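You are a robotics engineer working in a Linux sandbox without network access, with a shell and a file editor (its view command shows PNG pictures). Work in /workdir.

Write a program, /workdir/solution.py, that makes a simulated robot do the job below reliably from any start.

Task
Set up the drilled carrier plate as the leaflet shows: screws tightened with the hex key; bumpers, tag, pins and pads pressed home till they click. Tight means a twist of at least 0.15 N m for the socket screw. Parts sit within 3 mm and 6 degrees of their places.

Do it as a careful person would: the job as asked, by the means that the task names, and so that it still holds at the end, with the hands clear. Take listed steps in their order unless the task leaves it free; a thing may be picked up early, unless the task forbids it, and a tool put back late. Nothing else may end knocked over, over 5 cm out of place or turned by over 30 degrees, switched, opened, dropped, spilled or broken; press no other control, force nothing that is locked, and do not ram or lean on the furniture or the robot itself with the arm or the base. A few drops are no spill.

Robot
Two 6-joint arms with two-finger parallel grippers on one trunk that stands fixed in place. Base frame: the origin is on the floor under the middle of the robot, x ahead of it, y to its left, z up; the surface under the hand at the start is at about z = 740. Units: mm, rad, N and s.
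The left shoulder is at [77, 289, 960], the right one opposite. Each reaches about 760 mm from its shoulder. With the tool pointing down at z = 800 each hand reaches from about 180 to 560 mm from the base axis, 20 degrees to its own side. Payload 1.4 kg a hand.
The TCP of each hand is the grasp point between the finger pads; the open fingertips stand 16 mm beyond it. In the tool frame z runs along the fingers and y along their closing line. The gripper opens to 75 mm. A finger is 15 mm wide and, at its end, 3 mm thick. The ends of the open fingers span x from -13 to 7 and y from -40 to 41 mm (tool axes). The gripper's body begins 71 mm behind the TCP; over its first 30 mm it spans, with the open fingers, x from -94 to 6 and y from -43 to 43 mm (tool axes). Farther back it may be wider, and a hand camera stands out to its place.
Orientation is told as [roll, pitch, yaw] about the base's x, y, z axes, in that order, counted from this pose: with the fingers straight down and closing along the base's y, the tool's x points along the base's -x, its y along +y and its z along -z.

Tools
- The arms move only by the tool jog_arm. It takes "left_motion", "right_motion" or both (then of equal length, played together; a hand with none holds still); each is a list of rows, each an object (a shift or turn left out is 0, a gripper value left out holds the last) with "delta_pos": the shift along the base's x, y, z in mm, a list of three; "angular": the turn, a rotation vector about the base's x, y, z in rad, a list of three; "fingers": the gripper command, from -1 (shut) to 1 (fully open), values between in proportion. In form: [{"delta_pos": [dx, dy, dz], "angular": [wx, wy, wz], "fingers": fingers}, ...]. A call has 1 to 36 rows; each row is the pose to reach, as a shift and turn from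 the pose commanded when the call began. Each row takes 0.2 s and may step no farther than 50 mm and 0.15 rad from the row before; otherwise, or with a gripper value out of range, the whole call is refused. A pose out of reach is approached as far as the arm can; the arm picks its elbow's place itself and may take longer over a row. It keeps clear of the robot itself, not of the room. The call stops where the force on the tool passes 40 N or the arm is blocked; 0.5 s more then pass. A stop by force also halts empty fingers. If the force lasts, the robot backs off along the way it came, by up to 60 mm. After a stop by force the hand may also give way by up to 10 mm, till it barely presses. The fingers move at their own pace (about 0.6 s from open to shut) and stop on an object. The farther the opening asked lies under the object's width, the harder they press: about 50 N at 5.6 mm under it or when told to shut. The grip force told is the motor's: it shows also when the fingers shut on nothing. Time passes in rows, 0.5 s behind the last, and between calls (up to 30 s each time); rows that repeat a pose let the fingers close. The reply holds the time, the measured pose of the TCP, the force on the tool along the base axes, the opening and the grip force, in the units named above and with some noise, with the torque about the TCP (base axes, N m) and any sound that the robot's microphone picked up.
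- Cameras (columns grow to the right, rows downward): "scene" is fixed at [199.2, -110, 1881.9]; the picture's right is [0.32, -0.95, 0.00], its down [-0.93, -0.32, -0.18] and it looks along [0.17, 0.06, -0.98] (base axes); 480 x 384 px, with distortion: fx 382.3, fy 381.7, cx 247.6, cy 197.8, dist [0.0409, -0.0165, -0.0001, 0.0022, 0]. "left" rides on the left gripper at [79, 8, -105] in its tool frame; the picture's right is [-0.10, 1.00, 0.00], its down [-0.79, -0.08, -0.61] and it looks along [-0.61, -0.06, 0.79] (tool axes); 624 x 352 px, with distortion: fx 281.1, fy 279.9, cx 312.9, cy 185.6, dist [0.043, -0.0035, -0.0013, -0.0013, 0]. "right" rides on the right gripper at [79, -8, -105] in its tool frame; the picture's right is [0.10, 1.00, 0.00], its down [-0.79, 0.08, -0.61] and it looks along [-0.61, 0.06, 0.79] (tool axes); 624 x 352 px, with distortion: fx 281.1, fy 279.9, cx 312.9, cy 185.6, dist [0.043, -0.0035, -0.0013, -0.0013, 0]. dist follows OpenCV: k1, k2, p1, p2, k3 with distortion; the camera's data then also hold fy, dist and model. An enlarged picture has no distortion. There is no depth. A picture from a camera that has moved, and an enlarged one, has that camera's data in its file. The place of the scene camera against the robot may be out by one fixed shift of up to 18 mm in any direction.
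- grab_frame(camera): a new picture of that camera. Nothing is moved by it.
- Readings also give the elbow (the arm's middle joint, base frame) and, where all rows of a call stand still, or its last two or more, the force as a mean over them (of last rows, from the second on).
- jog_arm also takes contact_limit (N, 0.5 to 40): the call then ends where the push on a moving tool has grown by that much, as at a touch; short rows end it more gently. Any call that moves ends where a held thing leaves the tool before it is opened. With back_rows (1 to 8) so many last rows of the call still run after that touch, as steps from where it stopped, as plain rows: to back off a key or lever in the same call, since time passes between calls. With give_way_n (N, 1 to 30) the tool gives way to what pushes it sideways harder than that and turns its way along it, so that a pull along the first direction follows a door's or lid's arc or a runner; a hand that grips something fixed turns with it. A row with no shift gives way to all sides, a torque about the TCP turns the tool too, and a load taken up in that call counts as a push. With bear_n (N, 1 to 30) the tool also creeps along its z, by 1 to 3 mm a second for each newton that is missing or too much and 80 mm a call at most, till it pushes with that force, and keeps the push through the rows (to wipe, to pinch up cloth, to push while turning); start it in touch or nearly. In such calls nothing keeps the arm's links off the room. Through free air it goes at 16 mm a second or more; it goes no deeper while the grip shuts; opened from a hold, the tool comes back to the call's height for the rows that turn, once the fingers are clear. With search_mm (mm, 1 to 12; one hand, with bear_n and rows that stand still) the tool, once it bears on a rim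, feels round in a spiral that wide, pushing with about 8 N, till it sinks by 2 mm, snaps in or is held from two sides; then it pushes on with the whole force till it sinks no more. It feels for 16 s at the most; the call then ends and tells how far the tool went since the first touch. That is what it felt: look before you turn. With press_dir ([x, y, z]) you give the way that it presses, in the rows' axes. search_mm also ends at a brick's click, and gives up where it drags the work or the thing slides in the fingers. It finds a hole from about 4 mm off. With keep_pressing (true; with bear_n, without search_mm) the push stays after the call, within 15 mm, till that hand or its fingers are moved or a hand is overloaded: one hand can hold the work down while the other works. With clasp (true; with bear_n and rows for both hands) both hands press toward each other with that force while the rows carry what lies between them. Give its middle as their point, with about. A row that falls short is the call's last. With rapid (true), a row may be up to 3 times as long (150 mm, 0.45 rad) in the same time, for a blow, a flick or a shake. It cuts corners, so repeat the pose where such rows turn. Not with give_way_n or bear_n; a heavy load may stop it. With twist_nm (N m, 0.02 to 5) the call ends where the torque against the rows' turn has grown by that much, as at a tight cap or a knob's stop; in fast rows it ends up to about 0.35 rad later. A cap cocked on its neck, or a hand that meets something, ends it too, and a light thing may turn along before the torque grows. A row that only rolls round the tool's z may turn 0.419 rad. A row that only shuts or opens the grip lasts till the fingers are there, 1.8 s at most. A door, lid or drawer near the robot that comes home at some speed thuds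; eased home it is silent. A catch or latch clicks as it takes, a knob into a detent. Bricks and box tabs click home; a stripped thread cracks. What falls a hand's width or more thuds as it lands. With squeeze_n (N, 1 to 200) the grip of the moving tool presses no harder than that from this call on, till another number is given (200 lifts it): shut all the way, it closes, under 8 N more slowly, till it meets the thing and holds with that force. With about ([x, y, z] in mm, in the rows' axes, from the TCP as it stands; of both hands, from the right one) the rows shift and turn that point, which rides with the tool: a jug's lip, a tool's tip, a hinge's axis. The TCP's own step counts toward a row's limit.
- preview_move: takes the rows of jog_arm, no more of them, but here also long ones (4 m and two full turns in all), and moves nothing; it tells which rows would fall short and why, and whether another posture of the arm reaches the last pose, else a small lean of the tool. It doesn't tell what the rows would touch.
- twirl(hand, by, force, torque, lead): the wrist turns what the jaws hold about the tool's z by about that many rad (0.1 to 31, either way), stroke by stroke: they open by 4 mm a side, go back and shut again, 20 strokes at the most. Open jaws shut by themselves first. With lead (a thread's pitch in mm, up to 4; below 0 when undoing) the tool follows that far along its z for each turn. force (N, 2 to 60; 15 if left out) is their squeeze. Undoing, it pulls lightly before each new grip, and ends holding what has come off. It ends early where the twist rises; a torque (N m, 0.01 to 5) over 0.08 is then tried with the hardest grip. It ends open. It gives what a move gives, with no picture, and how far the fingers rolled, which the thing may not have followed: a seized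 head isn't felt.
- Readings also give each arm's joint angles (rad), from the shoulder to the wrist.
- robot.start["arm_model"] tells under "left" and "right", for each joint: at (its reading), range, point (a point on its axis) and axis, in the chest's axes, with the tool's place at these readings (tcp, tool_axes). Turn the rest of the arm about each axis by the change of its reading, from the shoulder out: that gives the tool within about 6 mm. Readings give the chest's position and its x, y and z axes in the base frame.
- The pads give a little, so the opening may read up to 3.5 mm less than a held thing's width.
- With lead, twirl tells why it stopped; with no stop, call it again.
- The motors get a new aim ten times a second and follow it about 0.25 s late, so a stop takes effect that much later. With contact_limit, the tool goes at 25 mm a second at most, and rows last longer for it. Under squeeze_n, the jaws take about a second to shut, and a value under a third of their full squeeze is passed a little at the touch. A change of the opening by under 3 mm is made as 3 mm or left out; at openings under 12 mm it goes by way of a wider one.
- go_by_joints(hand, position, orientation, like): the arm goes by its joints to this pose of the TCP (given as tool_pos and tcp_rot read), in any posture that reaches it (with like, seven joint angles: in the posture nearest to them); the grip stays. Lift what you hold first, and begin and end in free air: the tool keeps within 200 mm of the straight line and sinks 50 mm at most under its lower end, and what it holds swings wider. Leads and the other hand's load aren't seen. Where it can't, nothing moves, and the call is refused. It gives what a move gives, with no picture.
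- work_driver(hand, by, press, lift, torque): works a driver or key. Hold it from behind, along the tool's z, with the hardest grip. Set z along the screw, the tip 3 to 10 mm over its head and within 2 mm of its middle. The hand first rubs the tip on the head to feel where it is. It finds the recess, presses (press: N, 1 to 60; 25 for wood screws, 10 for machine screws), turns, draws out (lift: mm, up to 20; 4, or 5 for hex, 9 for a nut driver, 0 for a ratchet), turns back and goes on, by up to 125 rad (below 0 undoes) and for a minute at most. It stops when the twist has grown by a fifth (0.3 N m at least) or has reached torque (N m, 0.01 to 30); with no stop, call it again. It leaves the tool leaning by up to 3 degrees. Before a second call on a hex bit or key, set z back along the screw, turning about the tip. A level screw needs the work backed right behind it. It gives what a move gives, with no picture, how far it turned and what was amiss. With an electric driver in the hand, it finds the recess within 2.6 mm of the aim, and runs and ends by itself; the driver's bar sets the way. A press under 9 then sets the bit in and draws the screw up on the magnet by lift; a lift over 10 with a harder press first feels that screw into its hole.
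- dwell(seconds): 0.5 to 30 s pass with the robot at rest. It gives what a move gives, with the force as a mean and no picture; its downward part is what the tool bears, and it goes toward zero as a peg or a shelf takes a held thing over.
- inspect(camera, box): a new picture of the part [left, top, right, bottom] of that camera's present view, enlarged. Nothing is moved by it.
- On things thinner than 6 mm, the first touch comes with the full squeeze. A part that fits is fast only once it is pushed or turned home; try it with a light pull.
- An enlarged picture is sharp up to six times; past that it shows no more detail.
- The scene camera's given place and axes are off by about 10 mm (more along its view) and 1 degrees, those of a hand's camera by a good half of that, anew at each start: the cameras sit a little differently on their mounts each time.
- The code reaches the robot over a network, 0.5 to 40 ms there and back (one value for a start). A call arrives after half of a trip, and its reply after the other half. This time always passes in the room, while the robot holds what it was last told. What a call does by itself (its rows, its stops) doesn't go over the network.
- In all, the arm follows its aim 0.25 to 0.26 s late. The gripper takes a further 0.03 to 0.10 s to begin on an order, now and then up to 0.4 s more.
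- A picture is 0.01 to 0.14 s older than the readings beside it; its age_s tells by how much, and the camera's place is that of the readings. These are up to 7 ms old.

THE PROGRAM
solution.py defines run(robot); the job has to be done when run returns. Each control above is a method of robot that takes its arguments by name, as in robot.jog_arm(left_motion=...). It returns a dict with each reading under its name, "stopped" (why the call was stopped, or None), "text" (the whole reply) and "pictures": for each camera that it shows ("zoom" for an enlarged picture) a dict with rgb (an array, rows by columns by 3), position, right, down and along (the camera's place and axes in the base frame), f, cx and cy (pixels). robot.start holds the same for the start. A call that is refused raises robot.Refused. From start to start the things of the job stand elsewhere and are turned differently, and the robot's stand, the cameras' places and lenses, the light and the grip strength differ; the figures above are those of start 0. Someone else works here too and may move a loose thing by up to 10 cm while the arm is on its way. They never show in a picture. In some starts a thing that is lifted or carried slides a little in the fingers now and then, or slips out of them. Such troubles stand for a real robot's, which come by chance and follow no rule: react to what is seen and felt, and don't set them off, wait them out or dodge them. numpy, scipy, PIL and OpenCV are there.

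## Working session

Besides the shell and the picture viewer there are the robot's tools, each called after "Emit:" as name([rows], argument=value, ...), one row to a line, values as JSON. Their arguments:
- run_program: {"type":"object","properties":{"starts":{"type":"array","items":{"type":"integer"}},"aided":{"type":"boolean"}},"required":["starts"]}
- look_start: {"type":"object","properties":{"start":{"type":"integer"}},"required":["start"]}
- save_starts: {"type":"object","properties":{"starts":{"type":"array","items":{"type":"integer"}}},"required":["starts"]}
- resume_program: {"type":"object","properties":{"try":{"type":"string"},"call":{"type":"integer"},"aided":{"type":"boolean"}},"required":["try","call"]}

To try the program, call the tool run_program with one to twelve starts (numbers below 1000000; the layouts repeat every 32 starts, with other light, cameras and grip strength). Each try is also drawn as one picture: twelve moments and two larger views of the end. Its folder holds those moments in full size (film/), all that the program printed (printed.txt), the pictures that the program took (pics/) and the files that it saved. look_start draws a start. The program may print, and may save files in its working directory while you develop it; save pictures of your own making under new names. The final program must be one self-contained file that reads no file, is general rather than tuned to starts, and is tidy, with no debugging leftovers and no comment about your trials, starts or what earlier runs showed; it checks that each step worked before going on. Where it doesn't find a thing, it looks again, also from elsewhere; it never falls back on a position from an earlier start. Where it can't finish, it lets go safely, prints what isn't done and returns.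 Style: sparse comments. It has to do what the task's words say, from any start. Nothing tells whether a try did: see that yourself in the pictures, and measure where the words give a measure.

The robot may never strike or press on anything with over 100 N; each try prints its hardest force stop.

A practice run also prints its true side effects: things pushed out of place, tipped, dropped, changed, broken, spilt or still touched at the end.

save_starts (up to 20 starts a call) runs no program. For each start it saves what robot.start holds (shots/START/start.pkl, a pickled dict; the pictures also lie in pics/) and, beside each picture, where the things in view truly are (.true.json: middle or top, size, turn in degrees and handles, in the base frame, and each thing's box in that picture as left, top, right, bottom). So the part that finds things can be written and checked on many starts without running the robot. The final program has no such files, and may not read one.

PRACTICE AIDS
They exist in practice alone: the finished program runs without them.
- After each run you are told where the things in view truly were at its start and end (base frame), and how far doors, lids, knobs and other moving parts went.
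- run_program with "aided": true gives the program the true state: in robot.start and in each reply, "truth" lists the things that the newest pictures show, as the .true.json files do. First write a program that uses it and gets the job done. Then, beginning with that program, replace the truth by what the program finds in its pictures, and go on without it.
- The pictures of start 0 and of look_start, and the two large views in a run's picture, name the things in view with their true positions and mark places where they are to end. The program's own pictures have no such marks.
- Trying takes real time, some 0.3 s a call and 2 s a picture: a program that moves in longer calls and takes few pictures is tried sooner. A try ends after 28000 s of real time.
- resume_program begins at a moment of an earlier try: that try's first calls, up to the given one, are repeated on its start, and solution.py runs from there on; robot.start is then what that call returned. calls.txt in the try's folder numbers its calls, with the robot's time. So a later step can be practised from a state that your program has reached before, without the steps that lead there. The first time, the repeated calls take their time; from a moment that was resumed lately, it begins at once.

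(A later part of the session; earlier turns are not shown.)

View /workdir/v/a.png

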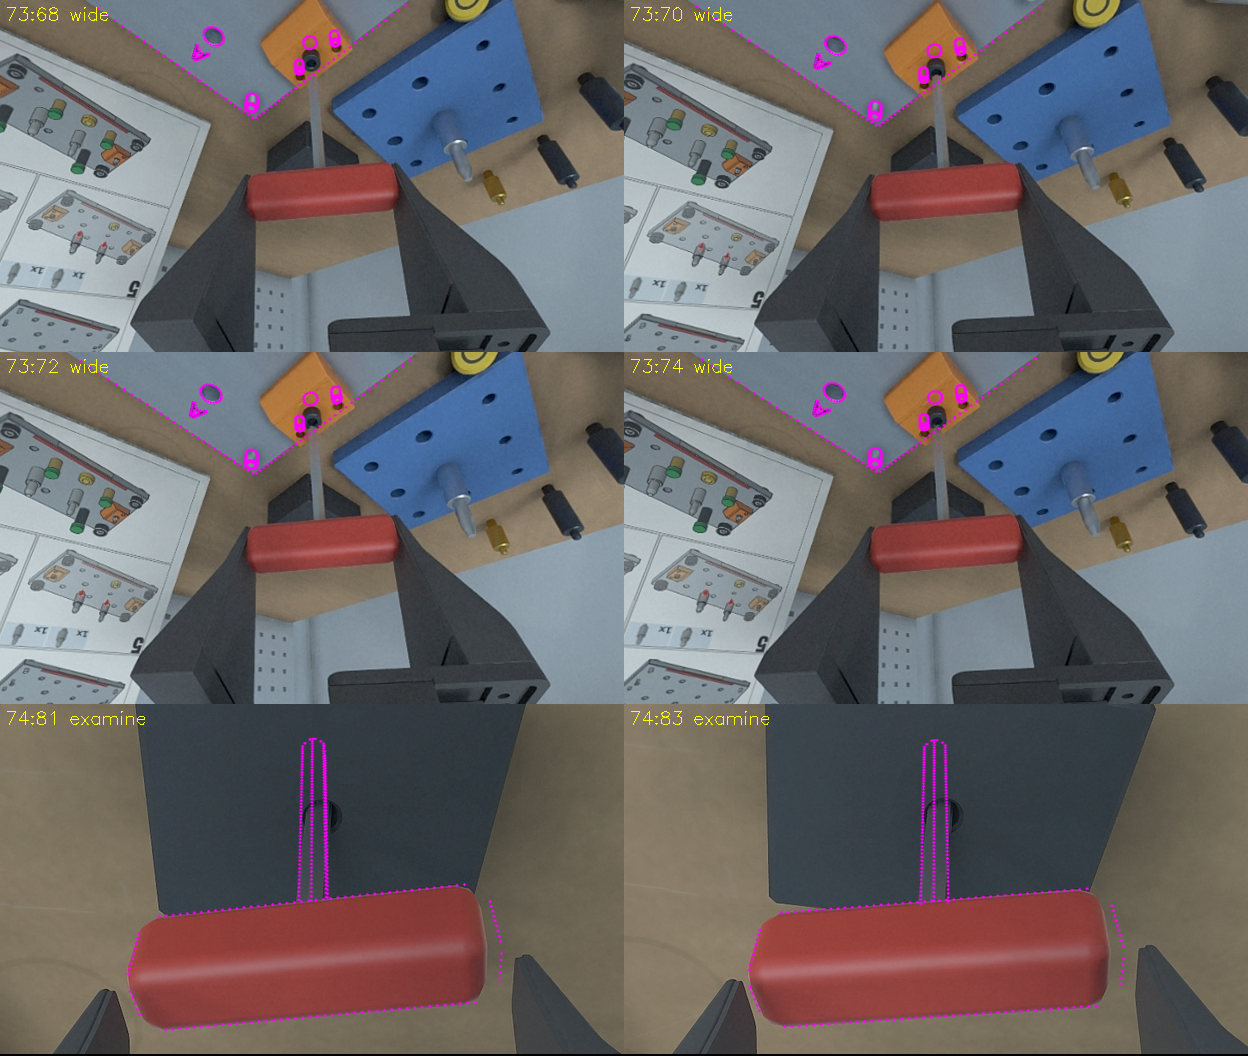

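```bash
cd /workdir; wc src/*.py; cat src/k_screws.py
```

```text
    99    283   2055 src/a_geom.py
   312   2203  16212 src/b_shapes.py
   186   1323   9838 src/c_vision.py
   315   1984  15920 src/d_arm.py
    73    407   3172 src/e_plate.py
   264   1883  15891 src/f_world.py
   416   3147  23667 src/g_plan.py
   193   1165   9795 src/h_moves.py
   196   1224  10665 src/i_hands.py
   157    996   8647 src/j_fit.py
   172   1298  10108 src/k_screws.py
   217   1076  10651 src/l_job.py
  2600  16989 136621 total


# ---------------------------------------------------------------- the screws

PITCH, SCREW_TRAVEL, SOCKET_DEPTH, TIGHT = 1.25, 6.5, 4.0, 0.3


def widest_turn(arm, room, pivot, grasp, cloud):
    """The first and last angle of the longest clockwise turn about the pivot's z that the arm can make with this grasp."""
    tools = pivot @ spins(72) @ grasp
    good = (joint_slack(arm.rough(tools)) > 0.12) & (joint_slack(arm.rough(shift(0, 0, 20) @ tools)) > 0.04)
    good[good] = room.lack(tools[good], cloud) <= 0
    runs = [np.argmin(np.r_[np.roll(good[::-1], i + 1), False]) for i in range(72)]
    first = int(np.argmax(runs))
    return first * np.pi / 36, (first - runs[first] + 1) * np.pi / 36


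def head_grasp(lean):
    """A grasp of a screw's head that keeps the fingers above its underside."""
    R = ry(-lean) @ DOWN
    return frame(R, (-6.25 * max(0, 1 - lean / 0.7), 0, 27.3) - R @ (6, 0, 16))


def turning(arm, pivot, grasp, first, last, sink=0.0):
    """Joint angles that turn the hand about the pivot's z, sinking by so much."""
    return [arm.solve(pivot @ frame(rz(first + s * (last - first)), (0, 0, -s * sink)) @ grasp)
            for s in np.linspace(0, 1, int(abs(last - first) / 0.1) + 2)[1:]]


def key_grasp(lean):
    """A grasp of the key's handle by its ends."""
    R = ry(-lean) @ DOWN
    return frame(R, (KEY_LENGTH - 11) * EZ - R @ (-1.5, 0, 7.5))


def socket(screw_seat):
    x, y, z = screw_seat.local[:3, 3]
    return Seat(screw_seat.world, f'the {screw_seat.name} screw', KEY, x, y, z + SCREW.height - SOCKET_DEPTH, SOCKET_DEPTH, under=screw_seat)


class Screwer(Fitter):
    def screw_height(self, arm, seat, doubt):
        """Look how high the screw stands over the place where its thread takes."""
        screw = seat.thing
        views = [arm.look() for _ in range(int(doubt > 1))] + [arm.look(around(seat.under.thing, seat.under.pose, 3 + doubt))]
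        self.align(arm, seat, views, doubt)
        found = fit(screw.shape, screw.pose, [(views[-1], views[-1].pose)], [0.2, 0.2, doubt, 0.004, 0.004, 1e-3], screw.pose @ shift(0, 0, 29),
                    self.world.blockers(screw), colour='black')
        note('view', views[-1], 'screw', 'screw', found.pose)
        note('screw', found.score, found.count, apply(inv(seat.pose) @ found.pose, (0, 0, 29)) - (0, 0, 29))
        if found.score < 0.3:
            raise Trouble(f'the {seat.name} screw is not seen in its hole')
        return apply(inv(seat.pose), found.pose[:3, 3])[2]

    def stroke(self, arm, screw, grasp, first, span):
        """Pinch the head lightly, turn it, let go and turn back."""
        pivot, sink = screw.pose, span * PITCH / (2 * np.pi)
        arm.line(pivot @ frame(rz(first)) @ grasp, step=8)
        arm.settle(pivot @ frame(rz(first)) @ grasp, 1.4, (0, 0, 14), 2)
        note('at head', apply(inv(pivot) @ arm.pose() @ inv(grasp), (0, 0, 30)) - (0, 0, 30))
        arm.fingers(0, 6)
        note('pinched', arm.width(), self.link.reply[arm.name + '_finger_force'])
        with contextlib.suppress(Stopped):
            arm.follow(turning(arm, pivot, grasp, first, first - span, sink), learn=0, press=1.0, turn=0.14)
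        note('turned', apply(inv(pivot) @ arm.pose() @ inv(grasp), (0, 0, 30)) - (0, 0, 30), arm.width())
        arm.follow([arm.goal], learn=0, width=27)
        reached = first - span + wrap(heading((inv(pivot) @ arm.pose() @ inv(grasp))[:3, 0]) - first + span)
        arm.follow(turning(arm, shift(0, 0, 1.5) @ pivot, grasp, reached, first), turn=0.14)

    def run_down(self, seat):
        """Spin the screw in by hand until a last quarter turn is left for the key."""
        screw, room, options = seat.thing, Room(self.world, seat.thing), []
        for arm, lean in itertools.product(self.arms, np.radians([5, 15, 25, 35, 45])):
            first, last = widest_turn(arm, room, seat.pose @ shift(0, 0, -SCREW_TRAVEL), head_grasp(lean), hand_cloud(arm, 27, stroke=14))
            options.append((min(first - last, 3.4) - 0.5 * lean, arm, head_grasp(lean), first, last))
        _, arm, grasp, first, last = max(options, key=lambda option: option[0])
        span = min(first - last, 3.4)
        first = (first + last + span) / 2
        note('run down', arm.name, np.degrees([angle(grasp[:3, 2], -EZ), first, span]))
        if span < 0.5:
            raise Trouble(f'there is no room to turn the {seat.name} screw')
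        self.travel(arm, shift(0, 0, 14) @ screw.pose @ frame(rz(first)) @ grasp, 27)
        self.screw_height(arm, seat, 2.5)
        arm.line(shift(0, 0, 3) @ screw.pose @ frame(rz(first)) @ grasp, step=8)
        start = self.screw_height(arm, seat, 1.0)
        bias = start if abs(start) < 0.9 else 0
        gaps, patience = [SCREW_TRAVEL + start - bias], int(9 / span) + 2
        while gaps[-1] > 0.35 and (len(gaps) < patience or gaps[-patience] - gaps[-1] > 0.3):
            self.stroke(arm, screw, grasp, first, min(span, 2 * np.pi * (gaps[-1] - 0.2) / PITCH))
            gaps.append(SCREW_TRAVEL + self.screw_height(arm, seat, 1.0) - bias)
            screw.pose = seat.pose @ shift(0, 0, gaps[-1] - SCREW_TRAVEL)
        self.rise(arm)
        note('gaps', np.array(gaps))
        if gaps[-1] > 1.3:
            raise Trouble(f'the {seat.name} screw does not run in')
        seat.local = inv(seat.root) @ screw.pose

    def take_key(self, key, seats):
        """Draw the key from its block, in the grasp that leaves most room to turn it on the screws."""
        room, options = Room(self.world, key), []
        for arm, lean, flip in itertools.product(self.arms, np.radians([10, 18, 26, 33, 39, 45]), spins(2)):
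            grasp = key_grasp(lean)
            take = key.pose @ flip @ grasp
            cost = pose_costs(arm, room, take[None, None], np.array([72]), 3)[0, 0] + reach_cost(arm, shift(0, 0, 12) @ take)
            if np.isfinite(cost):
                spans = [np.subtract(*widest_turn(arm, room, socket(seat).pose, grasp, hand_cloud(arm, 72))) for seat in seats]
                options.append((min(*spans, 1.8) + 3 * min(*spans, 1.3) - 0.2 * cost - lean - 0.4 * (lean > 0.7), Leg(arm, grasp, 72, cost, take)))
        if not options:
            raise Trouble('the hex key is out of reach')
        leg = max(options, key=lambda option: option[0])[1]
        note('key', leg.arm.name, np.degrees(angle(leg.take[:3, 2], -EZ)))
        self.pick(key, leg)
        key.home = False
        self.rise(leg.arm)
        return leg.arm

    def twist_on(self, arm):
        return self.link.reply[arm.name + '_torque'][2]

    def move_key(self, arm, seat, turn, place, press):
        """Turn the key about its shaft to this angle, with its tip going to this place."""
        start = inv(seat.pose) @ arm.pose(arm.goal) @ arm.grip
        start[:3, 3] = self.offset(arm, seat)
        path = [arm.solve(seat.pose @ between(start, frame(rz(turn), place), s) @ inv(arm.grip)) for s in (1 / 3, 2 / 3, 1)]
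        arm.follow(path, learn=0, press=press, turn=0.1, rest=2)
        note('turn', np.degrees(turn), self.offset(arm, seat), np.array(place), np.array(self.link.reply[arm.name + '_torque']), np.array(self.link.reply[arm.name + '_wrist_force']), self.link.heard)

    def turn_key(self, arm, seat, turn, last):
        """Turn the key, feeling round for the socket; returns the angle reached, whether it got in, and whether the screw is tight."""
        inside, firm, top = False, 0, min(self.offset(arm, seat)[2], seat.entry + 1.5)
        for count in range(40):
            place = self.offset(arm, seat)
            inside = (inside or place[2] < max(top - 2.3, seat.entry - 2.6) or self.twist_on(arm) > 0.18) and place[2] > -5.5
            firm = (firm + 1) * (self.twist_on(arm) > TIGHT - 0.03 * (firm > 0))
            if firm > 1 or turn <= last - 0.04 * (self.twist_on(arm) > 0.18) or not inside and (count > 6 or norm(place[:2]) > 4):
                break
            turn -= np.clip((TIGHT + 0.08 - self.twist_on(arm)) / 1.3, 0.02, min(0.26, max(turn - last, 0.05)))
            sideways = 0.8 * place if inside else rz(2.4 * count) @ EX * (count > 0) * (1 + 0.15 * count)
            self.move_key(arm, seat, turn, (*sideways[:2], place[2]), 4)
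        return turn, inside, firm > 1

    def draw_key(self, arm, seat, turn):
        """Ease the key back till it is slack in the socket, and lift it out."""
        for count, pull in enumerate((0, 1, 2, 2, 3, 3, 4, 4, 5, 6, 7, 8, 10, 12)):
            place = self.offset(arm, seat)
            if place[2] > seat.entry + 1.5:
                break
            turn += np.clip(self.twist_on(arm) / 4, -0.03, 0.06) + 0.02 * (-1) ** count * (count > 5)
            self.move_key(arm, seat, turn, place * (0.8, 0.8, 1) + 2.5 * EZ, -pull)
        arm.line(seat.pose @ frame(rz(turn), (seat.entry + 8) * EZ) @ inv(arm.grip), step=6, learn=0)
        note('out', self.offset(arm, seat))
        return turn

    def tighten(self, arm, screw_seat):
        """Set the key in the screw and turn it, setting it again as often as needed, till the twist is high enough."""
        seat = socket(screw_seat)
        first, last = widest_turn(arm, Room(self.world, arm.held), seat.pose, inv(arm.grip), hand_cloud(arm, 72))
        turn = first = min(first, (first + last) / 2 + 1.3)
        note('tighten', np.degrees([first, last]))
        key = Seat(self.world, seat.name, KEY, *seat.local[:3, 3], seat.entry, first, screw_seat)
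        self.approach(arm, key, None)
        for _ in range(14):
            key.local = seat.local @ frame(rz(turn))
            self.touch_down(arm, key, None, np.zeros(3))
            turn, inside, screw_seat.tight = self.turn_key(arm, seat, turn, last)
            turn = self.draw_key(arm, seat, turn)
            if screw_seat.tight:
                return
            back = (first - turn - 0.1) // (np.pi / 3) * np.pi / 3 + 0.1 if inside and first - turn > 1.15 else first - turn
            arm.follow(turning(arm, shift(0, 0, seat.entry + 8) @ seat.pose, inv(arm.grip), turn, turn + back))
            turn += back
        raise Trouble(f'the key does not get {seat.name} tight')
```

```bash
cd /workdir; cat src/j_fit.py; cat src/i_hands.py
```

```text
# ---------------------------------------------------------------- fitting the parts

CLICKING = (BUMPER, TAG, THIN_PIN, THICK_PIN, PAD)


class Astray(Trouble):
    """The plate or the key block is not where it was thought to be."""


class Balked(Trouble):
    """A part does not go in as it is held."""


class Fitter(Handler):
    def align(self, arm, seat, views, doubt, hidden=()):
        """Correct the arm's pose by what the views show around this seat."""
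        spot, others = apply(seat.pose, (0, 0, seat.entry)), self.world.blockers(arm.held, *seat.below())
        found = fit(seat.landmarks, seat.root, [(view, view.pose) for view in views], [doubt] * 3 + [0.004 * doubt] * 3, shift(spot),
                    lambda view: [b for b in others(view) if b[1] is not seat.root] + [(shape, view.tool @ M, 0.8) for shape, M in hidden])
        note('plate', found.score, found.count, untwist(shift(-spot) @ found.pose @ inv(seat.root) @ shift(spot)) * (1, 1, 1, 57, 57, 57))
        if found.score > 0.35:
            arm.local = seat.root @ inv(found.pose) @ arm.local
            for view in views:
                arm.place(view)
        return found.score > 0.35

    def sight(self, arm, seat, doubt):
        """Measure the held part, and the things around its seat, from where the hand is."""
        thing, spot = arm.held, apply(seat.pose, (0, 0, seat.entry))
        if arm.has_lost():
            raise Trouble(f'the {thing.kind.name} slipped out')
        foot = apply(arm.pose() @ arm.grip, thing.kind.cloud[thing.kind.cloud[:, 2] < 42])
        views = [arm.look(), arm.look(np.vstack([widened(foot, 6), spot + box(-16, 16, -16, 16, -6, 0)]))]
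        self.fit_held(arm, views if thing.kind.height > 42 else views[1:], 0.5 * doubt, self.world.blockers(thing)(views[0])[1:])
        good = self.align(arm, seat, views, doubt, [(thing.shape, arm.grip)])
        note('view', views[0], 'wide', 'plate', self.world.plate)
        return good

    def offset(self, arm, seat):
        return apply(inv(seat.pose) @ arm.pose(), arm.grip[:3, 3])

    def push(self, arm, seat, tool, force):
        """Press the held part down with this force; returns its height over the seat."""
        try:
            arm.bear(self.aim(arm, seat.pose, tool, max(self.offset(arm, seat)[2], 0)), -force * EZ, arm.grip[:3, 3])
        except Stopped as stop:
            if 'blocked' not in str(stop):
                raise
        note('push', force, self.offset(arm, seat), np.degrees((inv(seat.pose) @ arm.pose() @ arm.grip)[:2, 2]), 'F', np.array(self.link.reply[arm.name + '_wrist_force']), arm.width())
        return self.offset(arm, seat)[2]

    def approach(self, arm, seat, tool):
        self.travel(arm, self.aim(arm, seat.pose, tool, seat.entry + 14))
        if not (self.sight(arm, seat, 2.0) or self.sight(arm, seat, 5.0)):
            raise Astray(f'{seat.name} is not seen')

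    def touch_down(self, arm, seat, tool, nudge):
        """Lower the held part, by sight, onto the mouth of its seat."""
        arm.line(shift(nudge) @ self.aim(arm, seat.pose, tool, seat.entry + 3.5), step=8)
        self.sight(arm, seat, 1.0)
        note('hover', self.offset(arm, seat), nudge)
        hover = shift(nudge) @ self.aim(arm, seat.pose, tool, seat.entry + 3.5)
        arm.settle(hover, 0.8, arm.grip[:3, 3], 3)
        note('settled', self.offset(arm, seat))
        arm.line(shift(0, 0, -6) @ hover, step=3, learn=0)
        note('touch', self.offset(arm, seat))

    def sinks(self, arm, seat, tool):
        """Push the part into the mouth; it gets a firm push only once it is seen to be on its way."""
        for force in (2, 4, 7, 11, 16):
            if force == 11:
                self.sight(arm, seat, 1.0)
                x, y, z = self.offset(arm, seat)
                note('seen', x, y, z)
                if z > seat.entry - (0.4 if np.hypot(x, y) < 0.6 else 1.5):
                    return False
            if self.push(arm, seat, tool, force) < seat.started or 'snap' in self.link.heard:
                return norm(self.offset(arm, seat)[:2]) < 7
        return False

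    def enter(self, arm, seat, tool):
        """Bring the held part over its seat and get it well started there, feeling round the place if need be."""
        room, nudges, again = Room(self.world, arm.held), [(0, 0)], False
        self.approach(arm, seat, tool)
        self.link.heard, ray = '', frame(rz(heading(-tool[:3, 0])))
        for attempt in range(8):
            deepest, nudge = self.aim(arm, seat.pose, tool, seat.entry - 4), apply(ray, (*nudges[0], 0))
            if joint_slack(arm.rough(deepest)) < 0.03 or room.lack(deepest[None], hand_cloud(arm, arm.span))[0] > 1:
                raise Trouble(f'the {seat.kind.name} has turned in the fingers')
            self.touch_down(arm, seat, tool, nudge)
            if self.sinks(arm, seat, tool):
                return
            miss = seat.pose[:3, :3] @ self.offset(arm, seat) - nudge
            if not attempt:
                ahead = 2 * np.sign(seat.entry - miss[2])
                nudges += [(ahead, 0), (-ahead, 0), (0, 1.8), (0, -1.8), (2 * ahead, 0), (-2 * ahead, 0), (0, 0)]
            again = norm(miss[:2]) > 1.3 and not again
            nudges = nudges if again else nudges[1:]
            self.push(arm, seat, tool, 0)
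            arm.line(self.aim(arm, seat.pose, tool, seat.entry + 9), step=8)
        raise Balked(f'the {seat.kind.name} does not go in at {seat.name}')

    def press(self, arm, seat, tool):
        """Push the started part home, till it clicks if it is of that sort, and leave it there."""
        seat.thing, height = arm.held, 99
        with contextlib.suppress(Stopped):
            for force in (8, 12, 16, 20, 24, 30) if seat.kind in CLICKING else (3, 6, 12):
                if 'snap' in self.link.heard or height < (-7 if seat.kind in CLICKING else 1):
                    break
                height = self.push(arm, seat, tool, force)
        height = self.offset(arm, seat)[2]
        note('pressed', force, self.link.heard, self.offset(arm, seat))
        seat.clicked |= 'snap' in self.link.heard
        seat.thing.pose, seat.thing.home = seat.pose @ shift(0, 0, height * (height > 1.5 and not seat.clicked)), True
        with contextlib.suppress(Stopped):
            self.push(arm, seat, tool, 0)
        self.let_go(arm)
        self.rise(arm)

    def seen_height(self, arm, seat):
        """Look how far the part stands above its seat."""
        thing = seat.thing
        views = [arm.look(), arm.look(around(thing, thing.pose, 12))]
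        self.align(arm, seat, views, 1.0)
        found = max((fit(thing.shape, pose, [(views[1], views[1].pose)], [0.4, 0.4, 2.5, 0.02, 0.02, 1e-3], shift(thing.middle()),
                         self.world.blockers(thing), colour=thing.kind.colour)
                     for pose in (seat.pose, seat.pose @ shift(0, 0, 0.7 * seat.entry))), key=lambda found: found.score)
        fill, height = colour_fill(self.world, views[1], thing.kind, found.pose), apply(inv(seat.pose), found.pose[:3, 3])[2]
        note('view', views[1], 'seated', thing.kind.name, found.pose)
        note('seated', found.score, found.count, fill, untwist(inv(seat.pose) @ found.pose) * (1, 1, 1, 57, 57, 57))
        if (found.score < 0.3 or fill < -0.1) and not seat.clicked:
            seat.thing = None
            raise Gone(thing)
        return height if found.score >= 0.3 else 0

    def confirm(self, seat, arm=None):
        """Check that the part is home; if it is not, take it by a better hold and press again."""
        thing = seat.thing
        for attempt in range(4):
            if arm:
                height = self.seen_height(arm, seat)
                thing.pose = seat.pose @ shift(0, 0, height * (height > 1))
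                if height < 2 if seat.clicked else height < 1.2 and (seat.kind not in CLICKING or attempt > 2):
                    thing.pose, seat.done = seat.pose, True
                    return
            legs = pickups(self.arms, Room(self.world, thing), thing.kind, shift(0, 0, -2.5) @ seat.pose)
            if not legs or attempt == 3:
                break
            leg = min(legs, key=lambda leg: leg.cost + 8 * angle(leg.take[:3, 2], -EZ) ** 2 - 0.3 * attempt * leg.take[2, 3])
            arm, leg.take = leg.arm, thing.pose @ inv(seat.pose) @ shift(0, 0, 2.5) @ leg.take
            note('again', arm.name, np.degrees(angle(leg.take[:3, 2], -EZ)))
            self.take_hold(thing, leg)
            self.link.heard = ''
            self.press(arm, seat, leg.take)
        raise Trouble(f'the {seat.kind.name} at {seat.name} is not home')


# ---------------------------------------------------------------- picking up, passing on and setting down

SQUEEZE = {BUMPER: 25, PAD: 25}


class Gone(Trouble):
    """A thing is not where it was thought to be."""

    def __init__(self, thing):
        super().__init__(f'the {thing.kind.name} is not where it was')
        self.thing = thing


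def widened(points, margin):
    return np.vstack([points + margin * e for e in (EX, -EX, EY, -EY)])


def around(thing, pose, margin):
    return widened(apply(pose, thing.kind.corners), margin)


def colour_fill(world, view, kind, pose):
    """From -1 to 1: how much of the thing's outline shows its colour."""
    middles, normals = kind.painted.skin
    facing = np.maximum(normals @ unit(apply(inv(pose), view.pose[:3, 3]) - kind.shape.middle), 0)
    votes = Evidence(world, [view], kind.colour, []).read(0, apply(pose, middles))
    return facing @ votes / (facing @ (votes != 0) + 0.1 * facing.sum())


class Handler(Worker):
    def opening(self, arm, room, tool, width):
        """The widest useful opening for which there is room."""
        for spare in (20, 14):
            if room.lack(tool[None], hand_cloud(arm, min(75, width + spare)), 1)[0] <= 0:
                return min(75, width + spare)
        return min(75, width + 9)

    def examine(self, arm, thing, doubt):
        """Measure a resting thing from close by; the arm's own height error is learnt with it."""
        view, old = arm.look(around(thing, thing.pose, 6 + 2 * doubt)), thing.middle()
        turn = 1e-3 if thing.kind.round and abs(thing.pose[2, 2]) > 0.999 else 0.03 * doubt
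        found = fit(thing.shape, thing.pose, [(view, view.pose)], [doubt, doubt, 0.5 * doubt, 0.006, 0.006, turn], shift(old),
                    self.world.blockers(thing), colour=thing.kind.colour)
        fill, middle = colour_fill(self.world, view, thing.kind, found.pose), apply(found.pose, thing.shape.middle)
        note('view', view, 'examine', thing.kind.name, found.pose)
        note('examine', thing.kind.name, found.score, fill, found.count, middle - old)
        if found.score < 0.3 or fill < -0.1:
            raise Gone(thing)
        thing.pose = frame(rz(rotvec(found.pose @ inv(thing.pose))[2]), (*middle[:2], old[2])) @ shift(-old) @ thing.pose
        arm.local, thing.sure = shift(0, 0, old[2] - middle[2]) @ arm.local, True

    def grip(self, arm, thing, leg, tool, opening):
        """Shut the fingers on the thing; the tool pose is the one that was aimed at."""
        arm.fingers(0, SQUEEZE.get(thing.kind, 200))
        miss = untwist(inv(arm.pose()) @ tool)
        note('closed', arm.width(), leg.width, self.link.reply[arm.name + '_finger_force'], miss * (1, 1, 1, 57, 57, 57))
        least, most = (4, leg.width + 6) if leg.rough else (leg.width - (7 if thing.kind in SQUEEZE else 4), leg.width + 2.5)
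        if not least < arm.width() < most:
            arm.fingers(opening)
            return False
        arm.held, arm.span = thing, arm.width() + 2 if leg.rough else leg.width
        arm.grip = twist(miss * (1, 0, 1, 0, 1, 0)) @ (inv(leg.grasp) if leg.rough else inv(tool) @ thing.pose)
        return True

    def let_go(self, arm, spare=8):
        arm.held = None
        arm.fingers(min(75, arm.span + spare))

    def take_hold(self, thing, leg):
        """Come down on a resting thing, looking on the way, and grip it; returns the pose just above."""
        arm, grasp = leg.arm, inv(thing.pose) @ leg.take
        opening = self.opening(arm, Room(self.world, thing), leg.take, leg.width)
        way = perch(arm, Room(self.world), hand_cloud(arm, opening), leg.take, 0)
        above = shift(way[min(2, len(way) - 1)][:3, 3] - leg.take[:3, 3])
        self.travel(arm, way[-1], opening)
        self.examine(arm, thing, 3.0)
        arm.line(above @ thing.pose @ grasp, step=12)
        for _ in range(3):
            self.examine(arm, thing, 1.2)
            arm.settle(above @ thing.pose @ grasp, 0.4 * (opening - leg.width), (0, 0, 10), 4)
            arm.line(thing.pose @ grasp, step=10)
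            if (arm.pose() - thing.pose @ grasp)[2, 3] < 5:
                arm.settle(thing.pose @ grasp, 0.8, (0, 0, 10), 4)
                note('miss', untwist(inv(thing.pose @ grasp) @ arm.pose()) * (1, 1, 1, 57, 57, 57))
                if self.grip(arm, thing, leg, thing.pose @ grasp, opening):
                    return above @ thing.pose @ grasp
            note('held up', (arm.pose() - thing.pose @ grasp)[2, 3])
            arm.line(above @ thing.pose @ grasp, step=10)
        raise Gone(thing)

    def pick(self, thing, leg):
        leg.arm.line(self.take_hold(thing, leg), step=10)
        self.check_grip(leg.arm)

    def fit_held(self, arm, views, doubt, others=()):
        """Measure how the thing sits in the fingers; it may have slid down in them, and rubber is squashed."""
        thing, view = arm.held, views[-1]
        narrow = min(1, (arm.width() + 1.1) / arm.span) if thing.kind is BUMPER else 1
        middle = shift(apply(arm.grip, thing.shape.middle))
        squash = inv(arm.grip) @ middle @ np.diag([narrow ** -0.2, narrow, 1, 1]) @ inv(middle) @ arm.grip

        def fit_from(pose, doubt):
            sigma = np.array([1, 0.4, 1, 0.008, 0.04, 0.008]) * np.minimum(doubt, (9, 1.5, 9, 1.5, 9, 1.5))
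            return fit(thing.shape, pose, [(v, view.pose) for v in views], sigma, view.tool @ shift(0, 0, 8),
                       lambda view: [(view.hand, view.tool, 0.8), *others], colour=thing.kind.colour)

        start = view.tool @ arm.grip @ squash
        found = fit_from(start, doubt)
        if found.score < 0.58:
            slid = fit_from(max((fit_from(shift(0, 0, -drop) @ start, 3) for drop in (0, 6, 12, 18)), key=lambda f: f.score).pose, 1)
            note('slid', found.score, found.count, slid.score, slid.count)
            found = slid if slid.score > max(found.score + 0.05, 0.38) and slid.count > 0.6 * found.count else found
        grip = inv(view.tool) @ found.pose @ np.linalg.inv(squash)
        note('held', thing.kind.name, found.score, found.count, untwist(shift(0, 0, -8) @ grip @ inv(arm.grip) @ shift(0, 0, 8)) * (1, 1, 1, 57, 57, 57))
        note('view', view, 'held', thing.kind.name, found.pose)
        if found.score > 0.33:
            arm.grip = twist(untwist(grip))
        return found.score > 0.33

    def check_grip(self, arm):
        if arm.has_lost():
            raise Trouble(f'the {arm.held.kind.name} slipped out')
        if not self.fit_held(arm, [arm.look(around(arm.held, arm.pose() @ arm.grip, 8))], 1.5):
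            self.fit_held(arm, [arm.look(around(arm.held, shift(0, 0, -10) @ arm.pose() @ arm.grip, 25))], 2.5)

    def hand_over(self, thing, leg):
        giver, taker, opening = leg.before.arm, leg.arm, leg.width + 12
        self.travel(giver, leg.leave)
        self.check_grip(giver)
        thing.pose = giver.pose() @ giver.grip
        spin = inv(thing.pose) @ leg.take @ inv(leg.grasp)
        grasp = frame(rz(np.arctan2(spin[1, 0] - spin[0, 1], spin[0, 0] + spin[1, 1]) * thing.kind.round)) @ leg.grasp
        self.travel(taker, thing.pose @ grasp @ shift(0, 0, -45), opening, alone=False)
        for doubt, back in ((3.0, 18), (1.2, 0)):
            thing.pose = giver.pose() @ giver.grip
            view = taker.look(around(thing, thing.pose, 6 + 2 * doubt))
            found = fit(thing.shape, thing.pose, [(view, view.pose)], [doubt] * 3 + [0.01 * doubt] * 3, shift(thing.middle()),
                        lambda view: [(view.hand, view.tool, 1), (giver.hand(), giver.pose(), 1.5)], colour=thing.kind.colour)
            note('view', view, 'offered', thing.kind.name, found.pose)
            note('offered', found.score, found.count, apply(found.pose, thing.shape.middle) - thing.middle(), 'apart', hand_distance([taker.pose()], hand_cloud(taker, opening), giver))
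            if found.score > 0.3:
                taker.local = thing.pose @ inv(found.pose) @ taker.local
            taker.line(thing.pose @ grasp @ shift(0, 0, -back), step=10)
        thing.pose = giver.pose() @ giver.grip
        taker.settle(thing.pose @ grasp, 0.8, (0, 0, 10), 4)
        note('miss', untwist(inv(thing.pose @ grasp) @ taker.pose()) * (1, 1, 1, 57, 57, 57))
        note('view', taker.look(), 'meeting', thing.kind.name, thing.pose)
        gripped = self.grip(taker, thing, leg, thing.pose @ grasp, opening)
        if gripped:
            self.let_go(giver, 10)
        free = giver if gripped else taker
        free.line(free.pose(free.goal) @ shift(0, 0, -45), step=12)
        self.park(free)
        if not gripped:
            raise Trouble(f'the other hand missed the {thing.kind.name}')
        self.check_grip(taker)

    def aim(self, arm, pose, tool, rise=0.0):
        """The tool pose, turned like the given one, that holds the part so far above the pose."""
        if arm.held.kind.round:
            spin = inv(pose) @ tool @ arm.grip
            pose = pose @ frame(rz(np.arctan2(spin[1, 0] - spin[0, 1], spin[0, 0] + spin[1, 1])))
        return shift(0, 0, rise) @ pose @ inv(arm.grip)

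    def rise(self, arm, height=22):
        start = arm.pose(arm.goal)
        arm.line(perch(arm, Room(self.world, arm.held), hand_cloud(arm, arm.width(), True), start, 3)[:1 + round(height / 10)][-1], step=10)

    def drag(self, thing, arm, tool, move):
        """Press the shut fingertips on the thing and slide it."""
        start = thing.middle()
        self.travel(arm, shift(0, 0, 20) @ tool, 30)
        self.examine(arm, thing, 3.0)
        tool = shift(thing.middle() - start) @ tool
        arm.fingers(0)
        arm.line(shift(0, 0, 5) @ tool, step=8)
        arm.settle(shift(0, 0, 5) @ tool, 1.0, (0, 0, 16), 4)
        arm.line(tool, step=5, learn=0, press=4)
        note('drag', thing.kind.name, arm.name, move, np.degrees(angle(tool[:3, 2], -EZ)), (arm.pose() - tool)[:3, 3])
        arm.line(shift(move) @ tool, step=8, learn=0, press=4)
        note('dragged', (arm.pose() - tool)[:3, 3])
        thing.pose = shift((arm.pose() - tool)[:3, 3] * (1, 1, 0)) @ thing.pose
        arm.line(shift(0, 0, 25) @ arm.pose(), step=10, learn=0)

    def set_down(self, arm, pose, tool):
        thing = arm.held
        self.travel(arm, self.aim(arm, pose, tool, 20))
        self.check_grip(arm)
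        pose = self.aim(arm, pose, tool) @ arm.grip
        arm.line(self.aim(arm, pose, tool, -3), step=5, learn=0)
        miss = untwist(inv(shift(pose[:3, 3])) @ arm.pose() @ arm.grip @ inv(frame(pose[:3, :3])))
        thing.pose = frame(rz(miss[5]) @ pose[:3, :3], pose[:3, 3] + miss[:3] * (1, 1, 0))
        self.let_go(arm)
        self.rise(arm)
```

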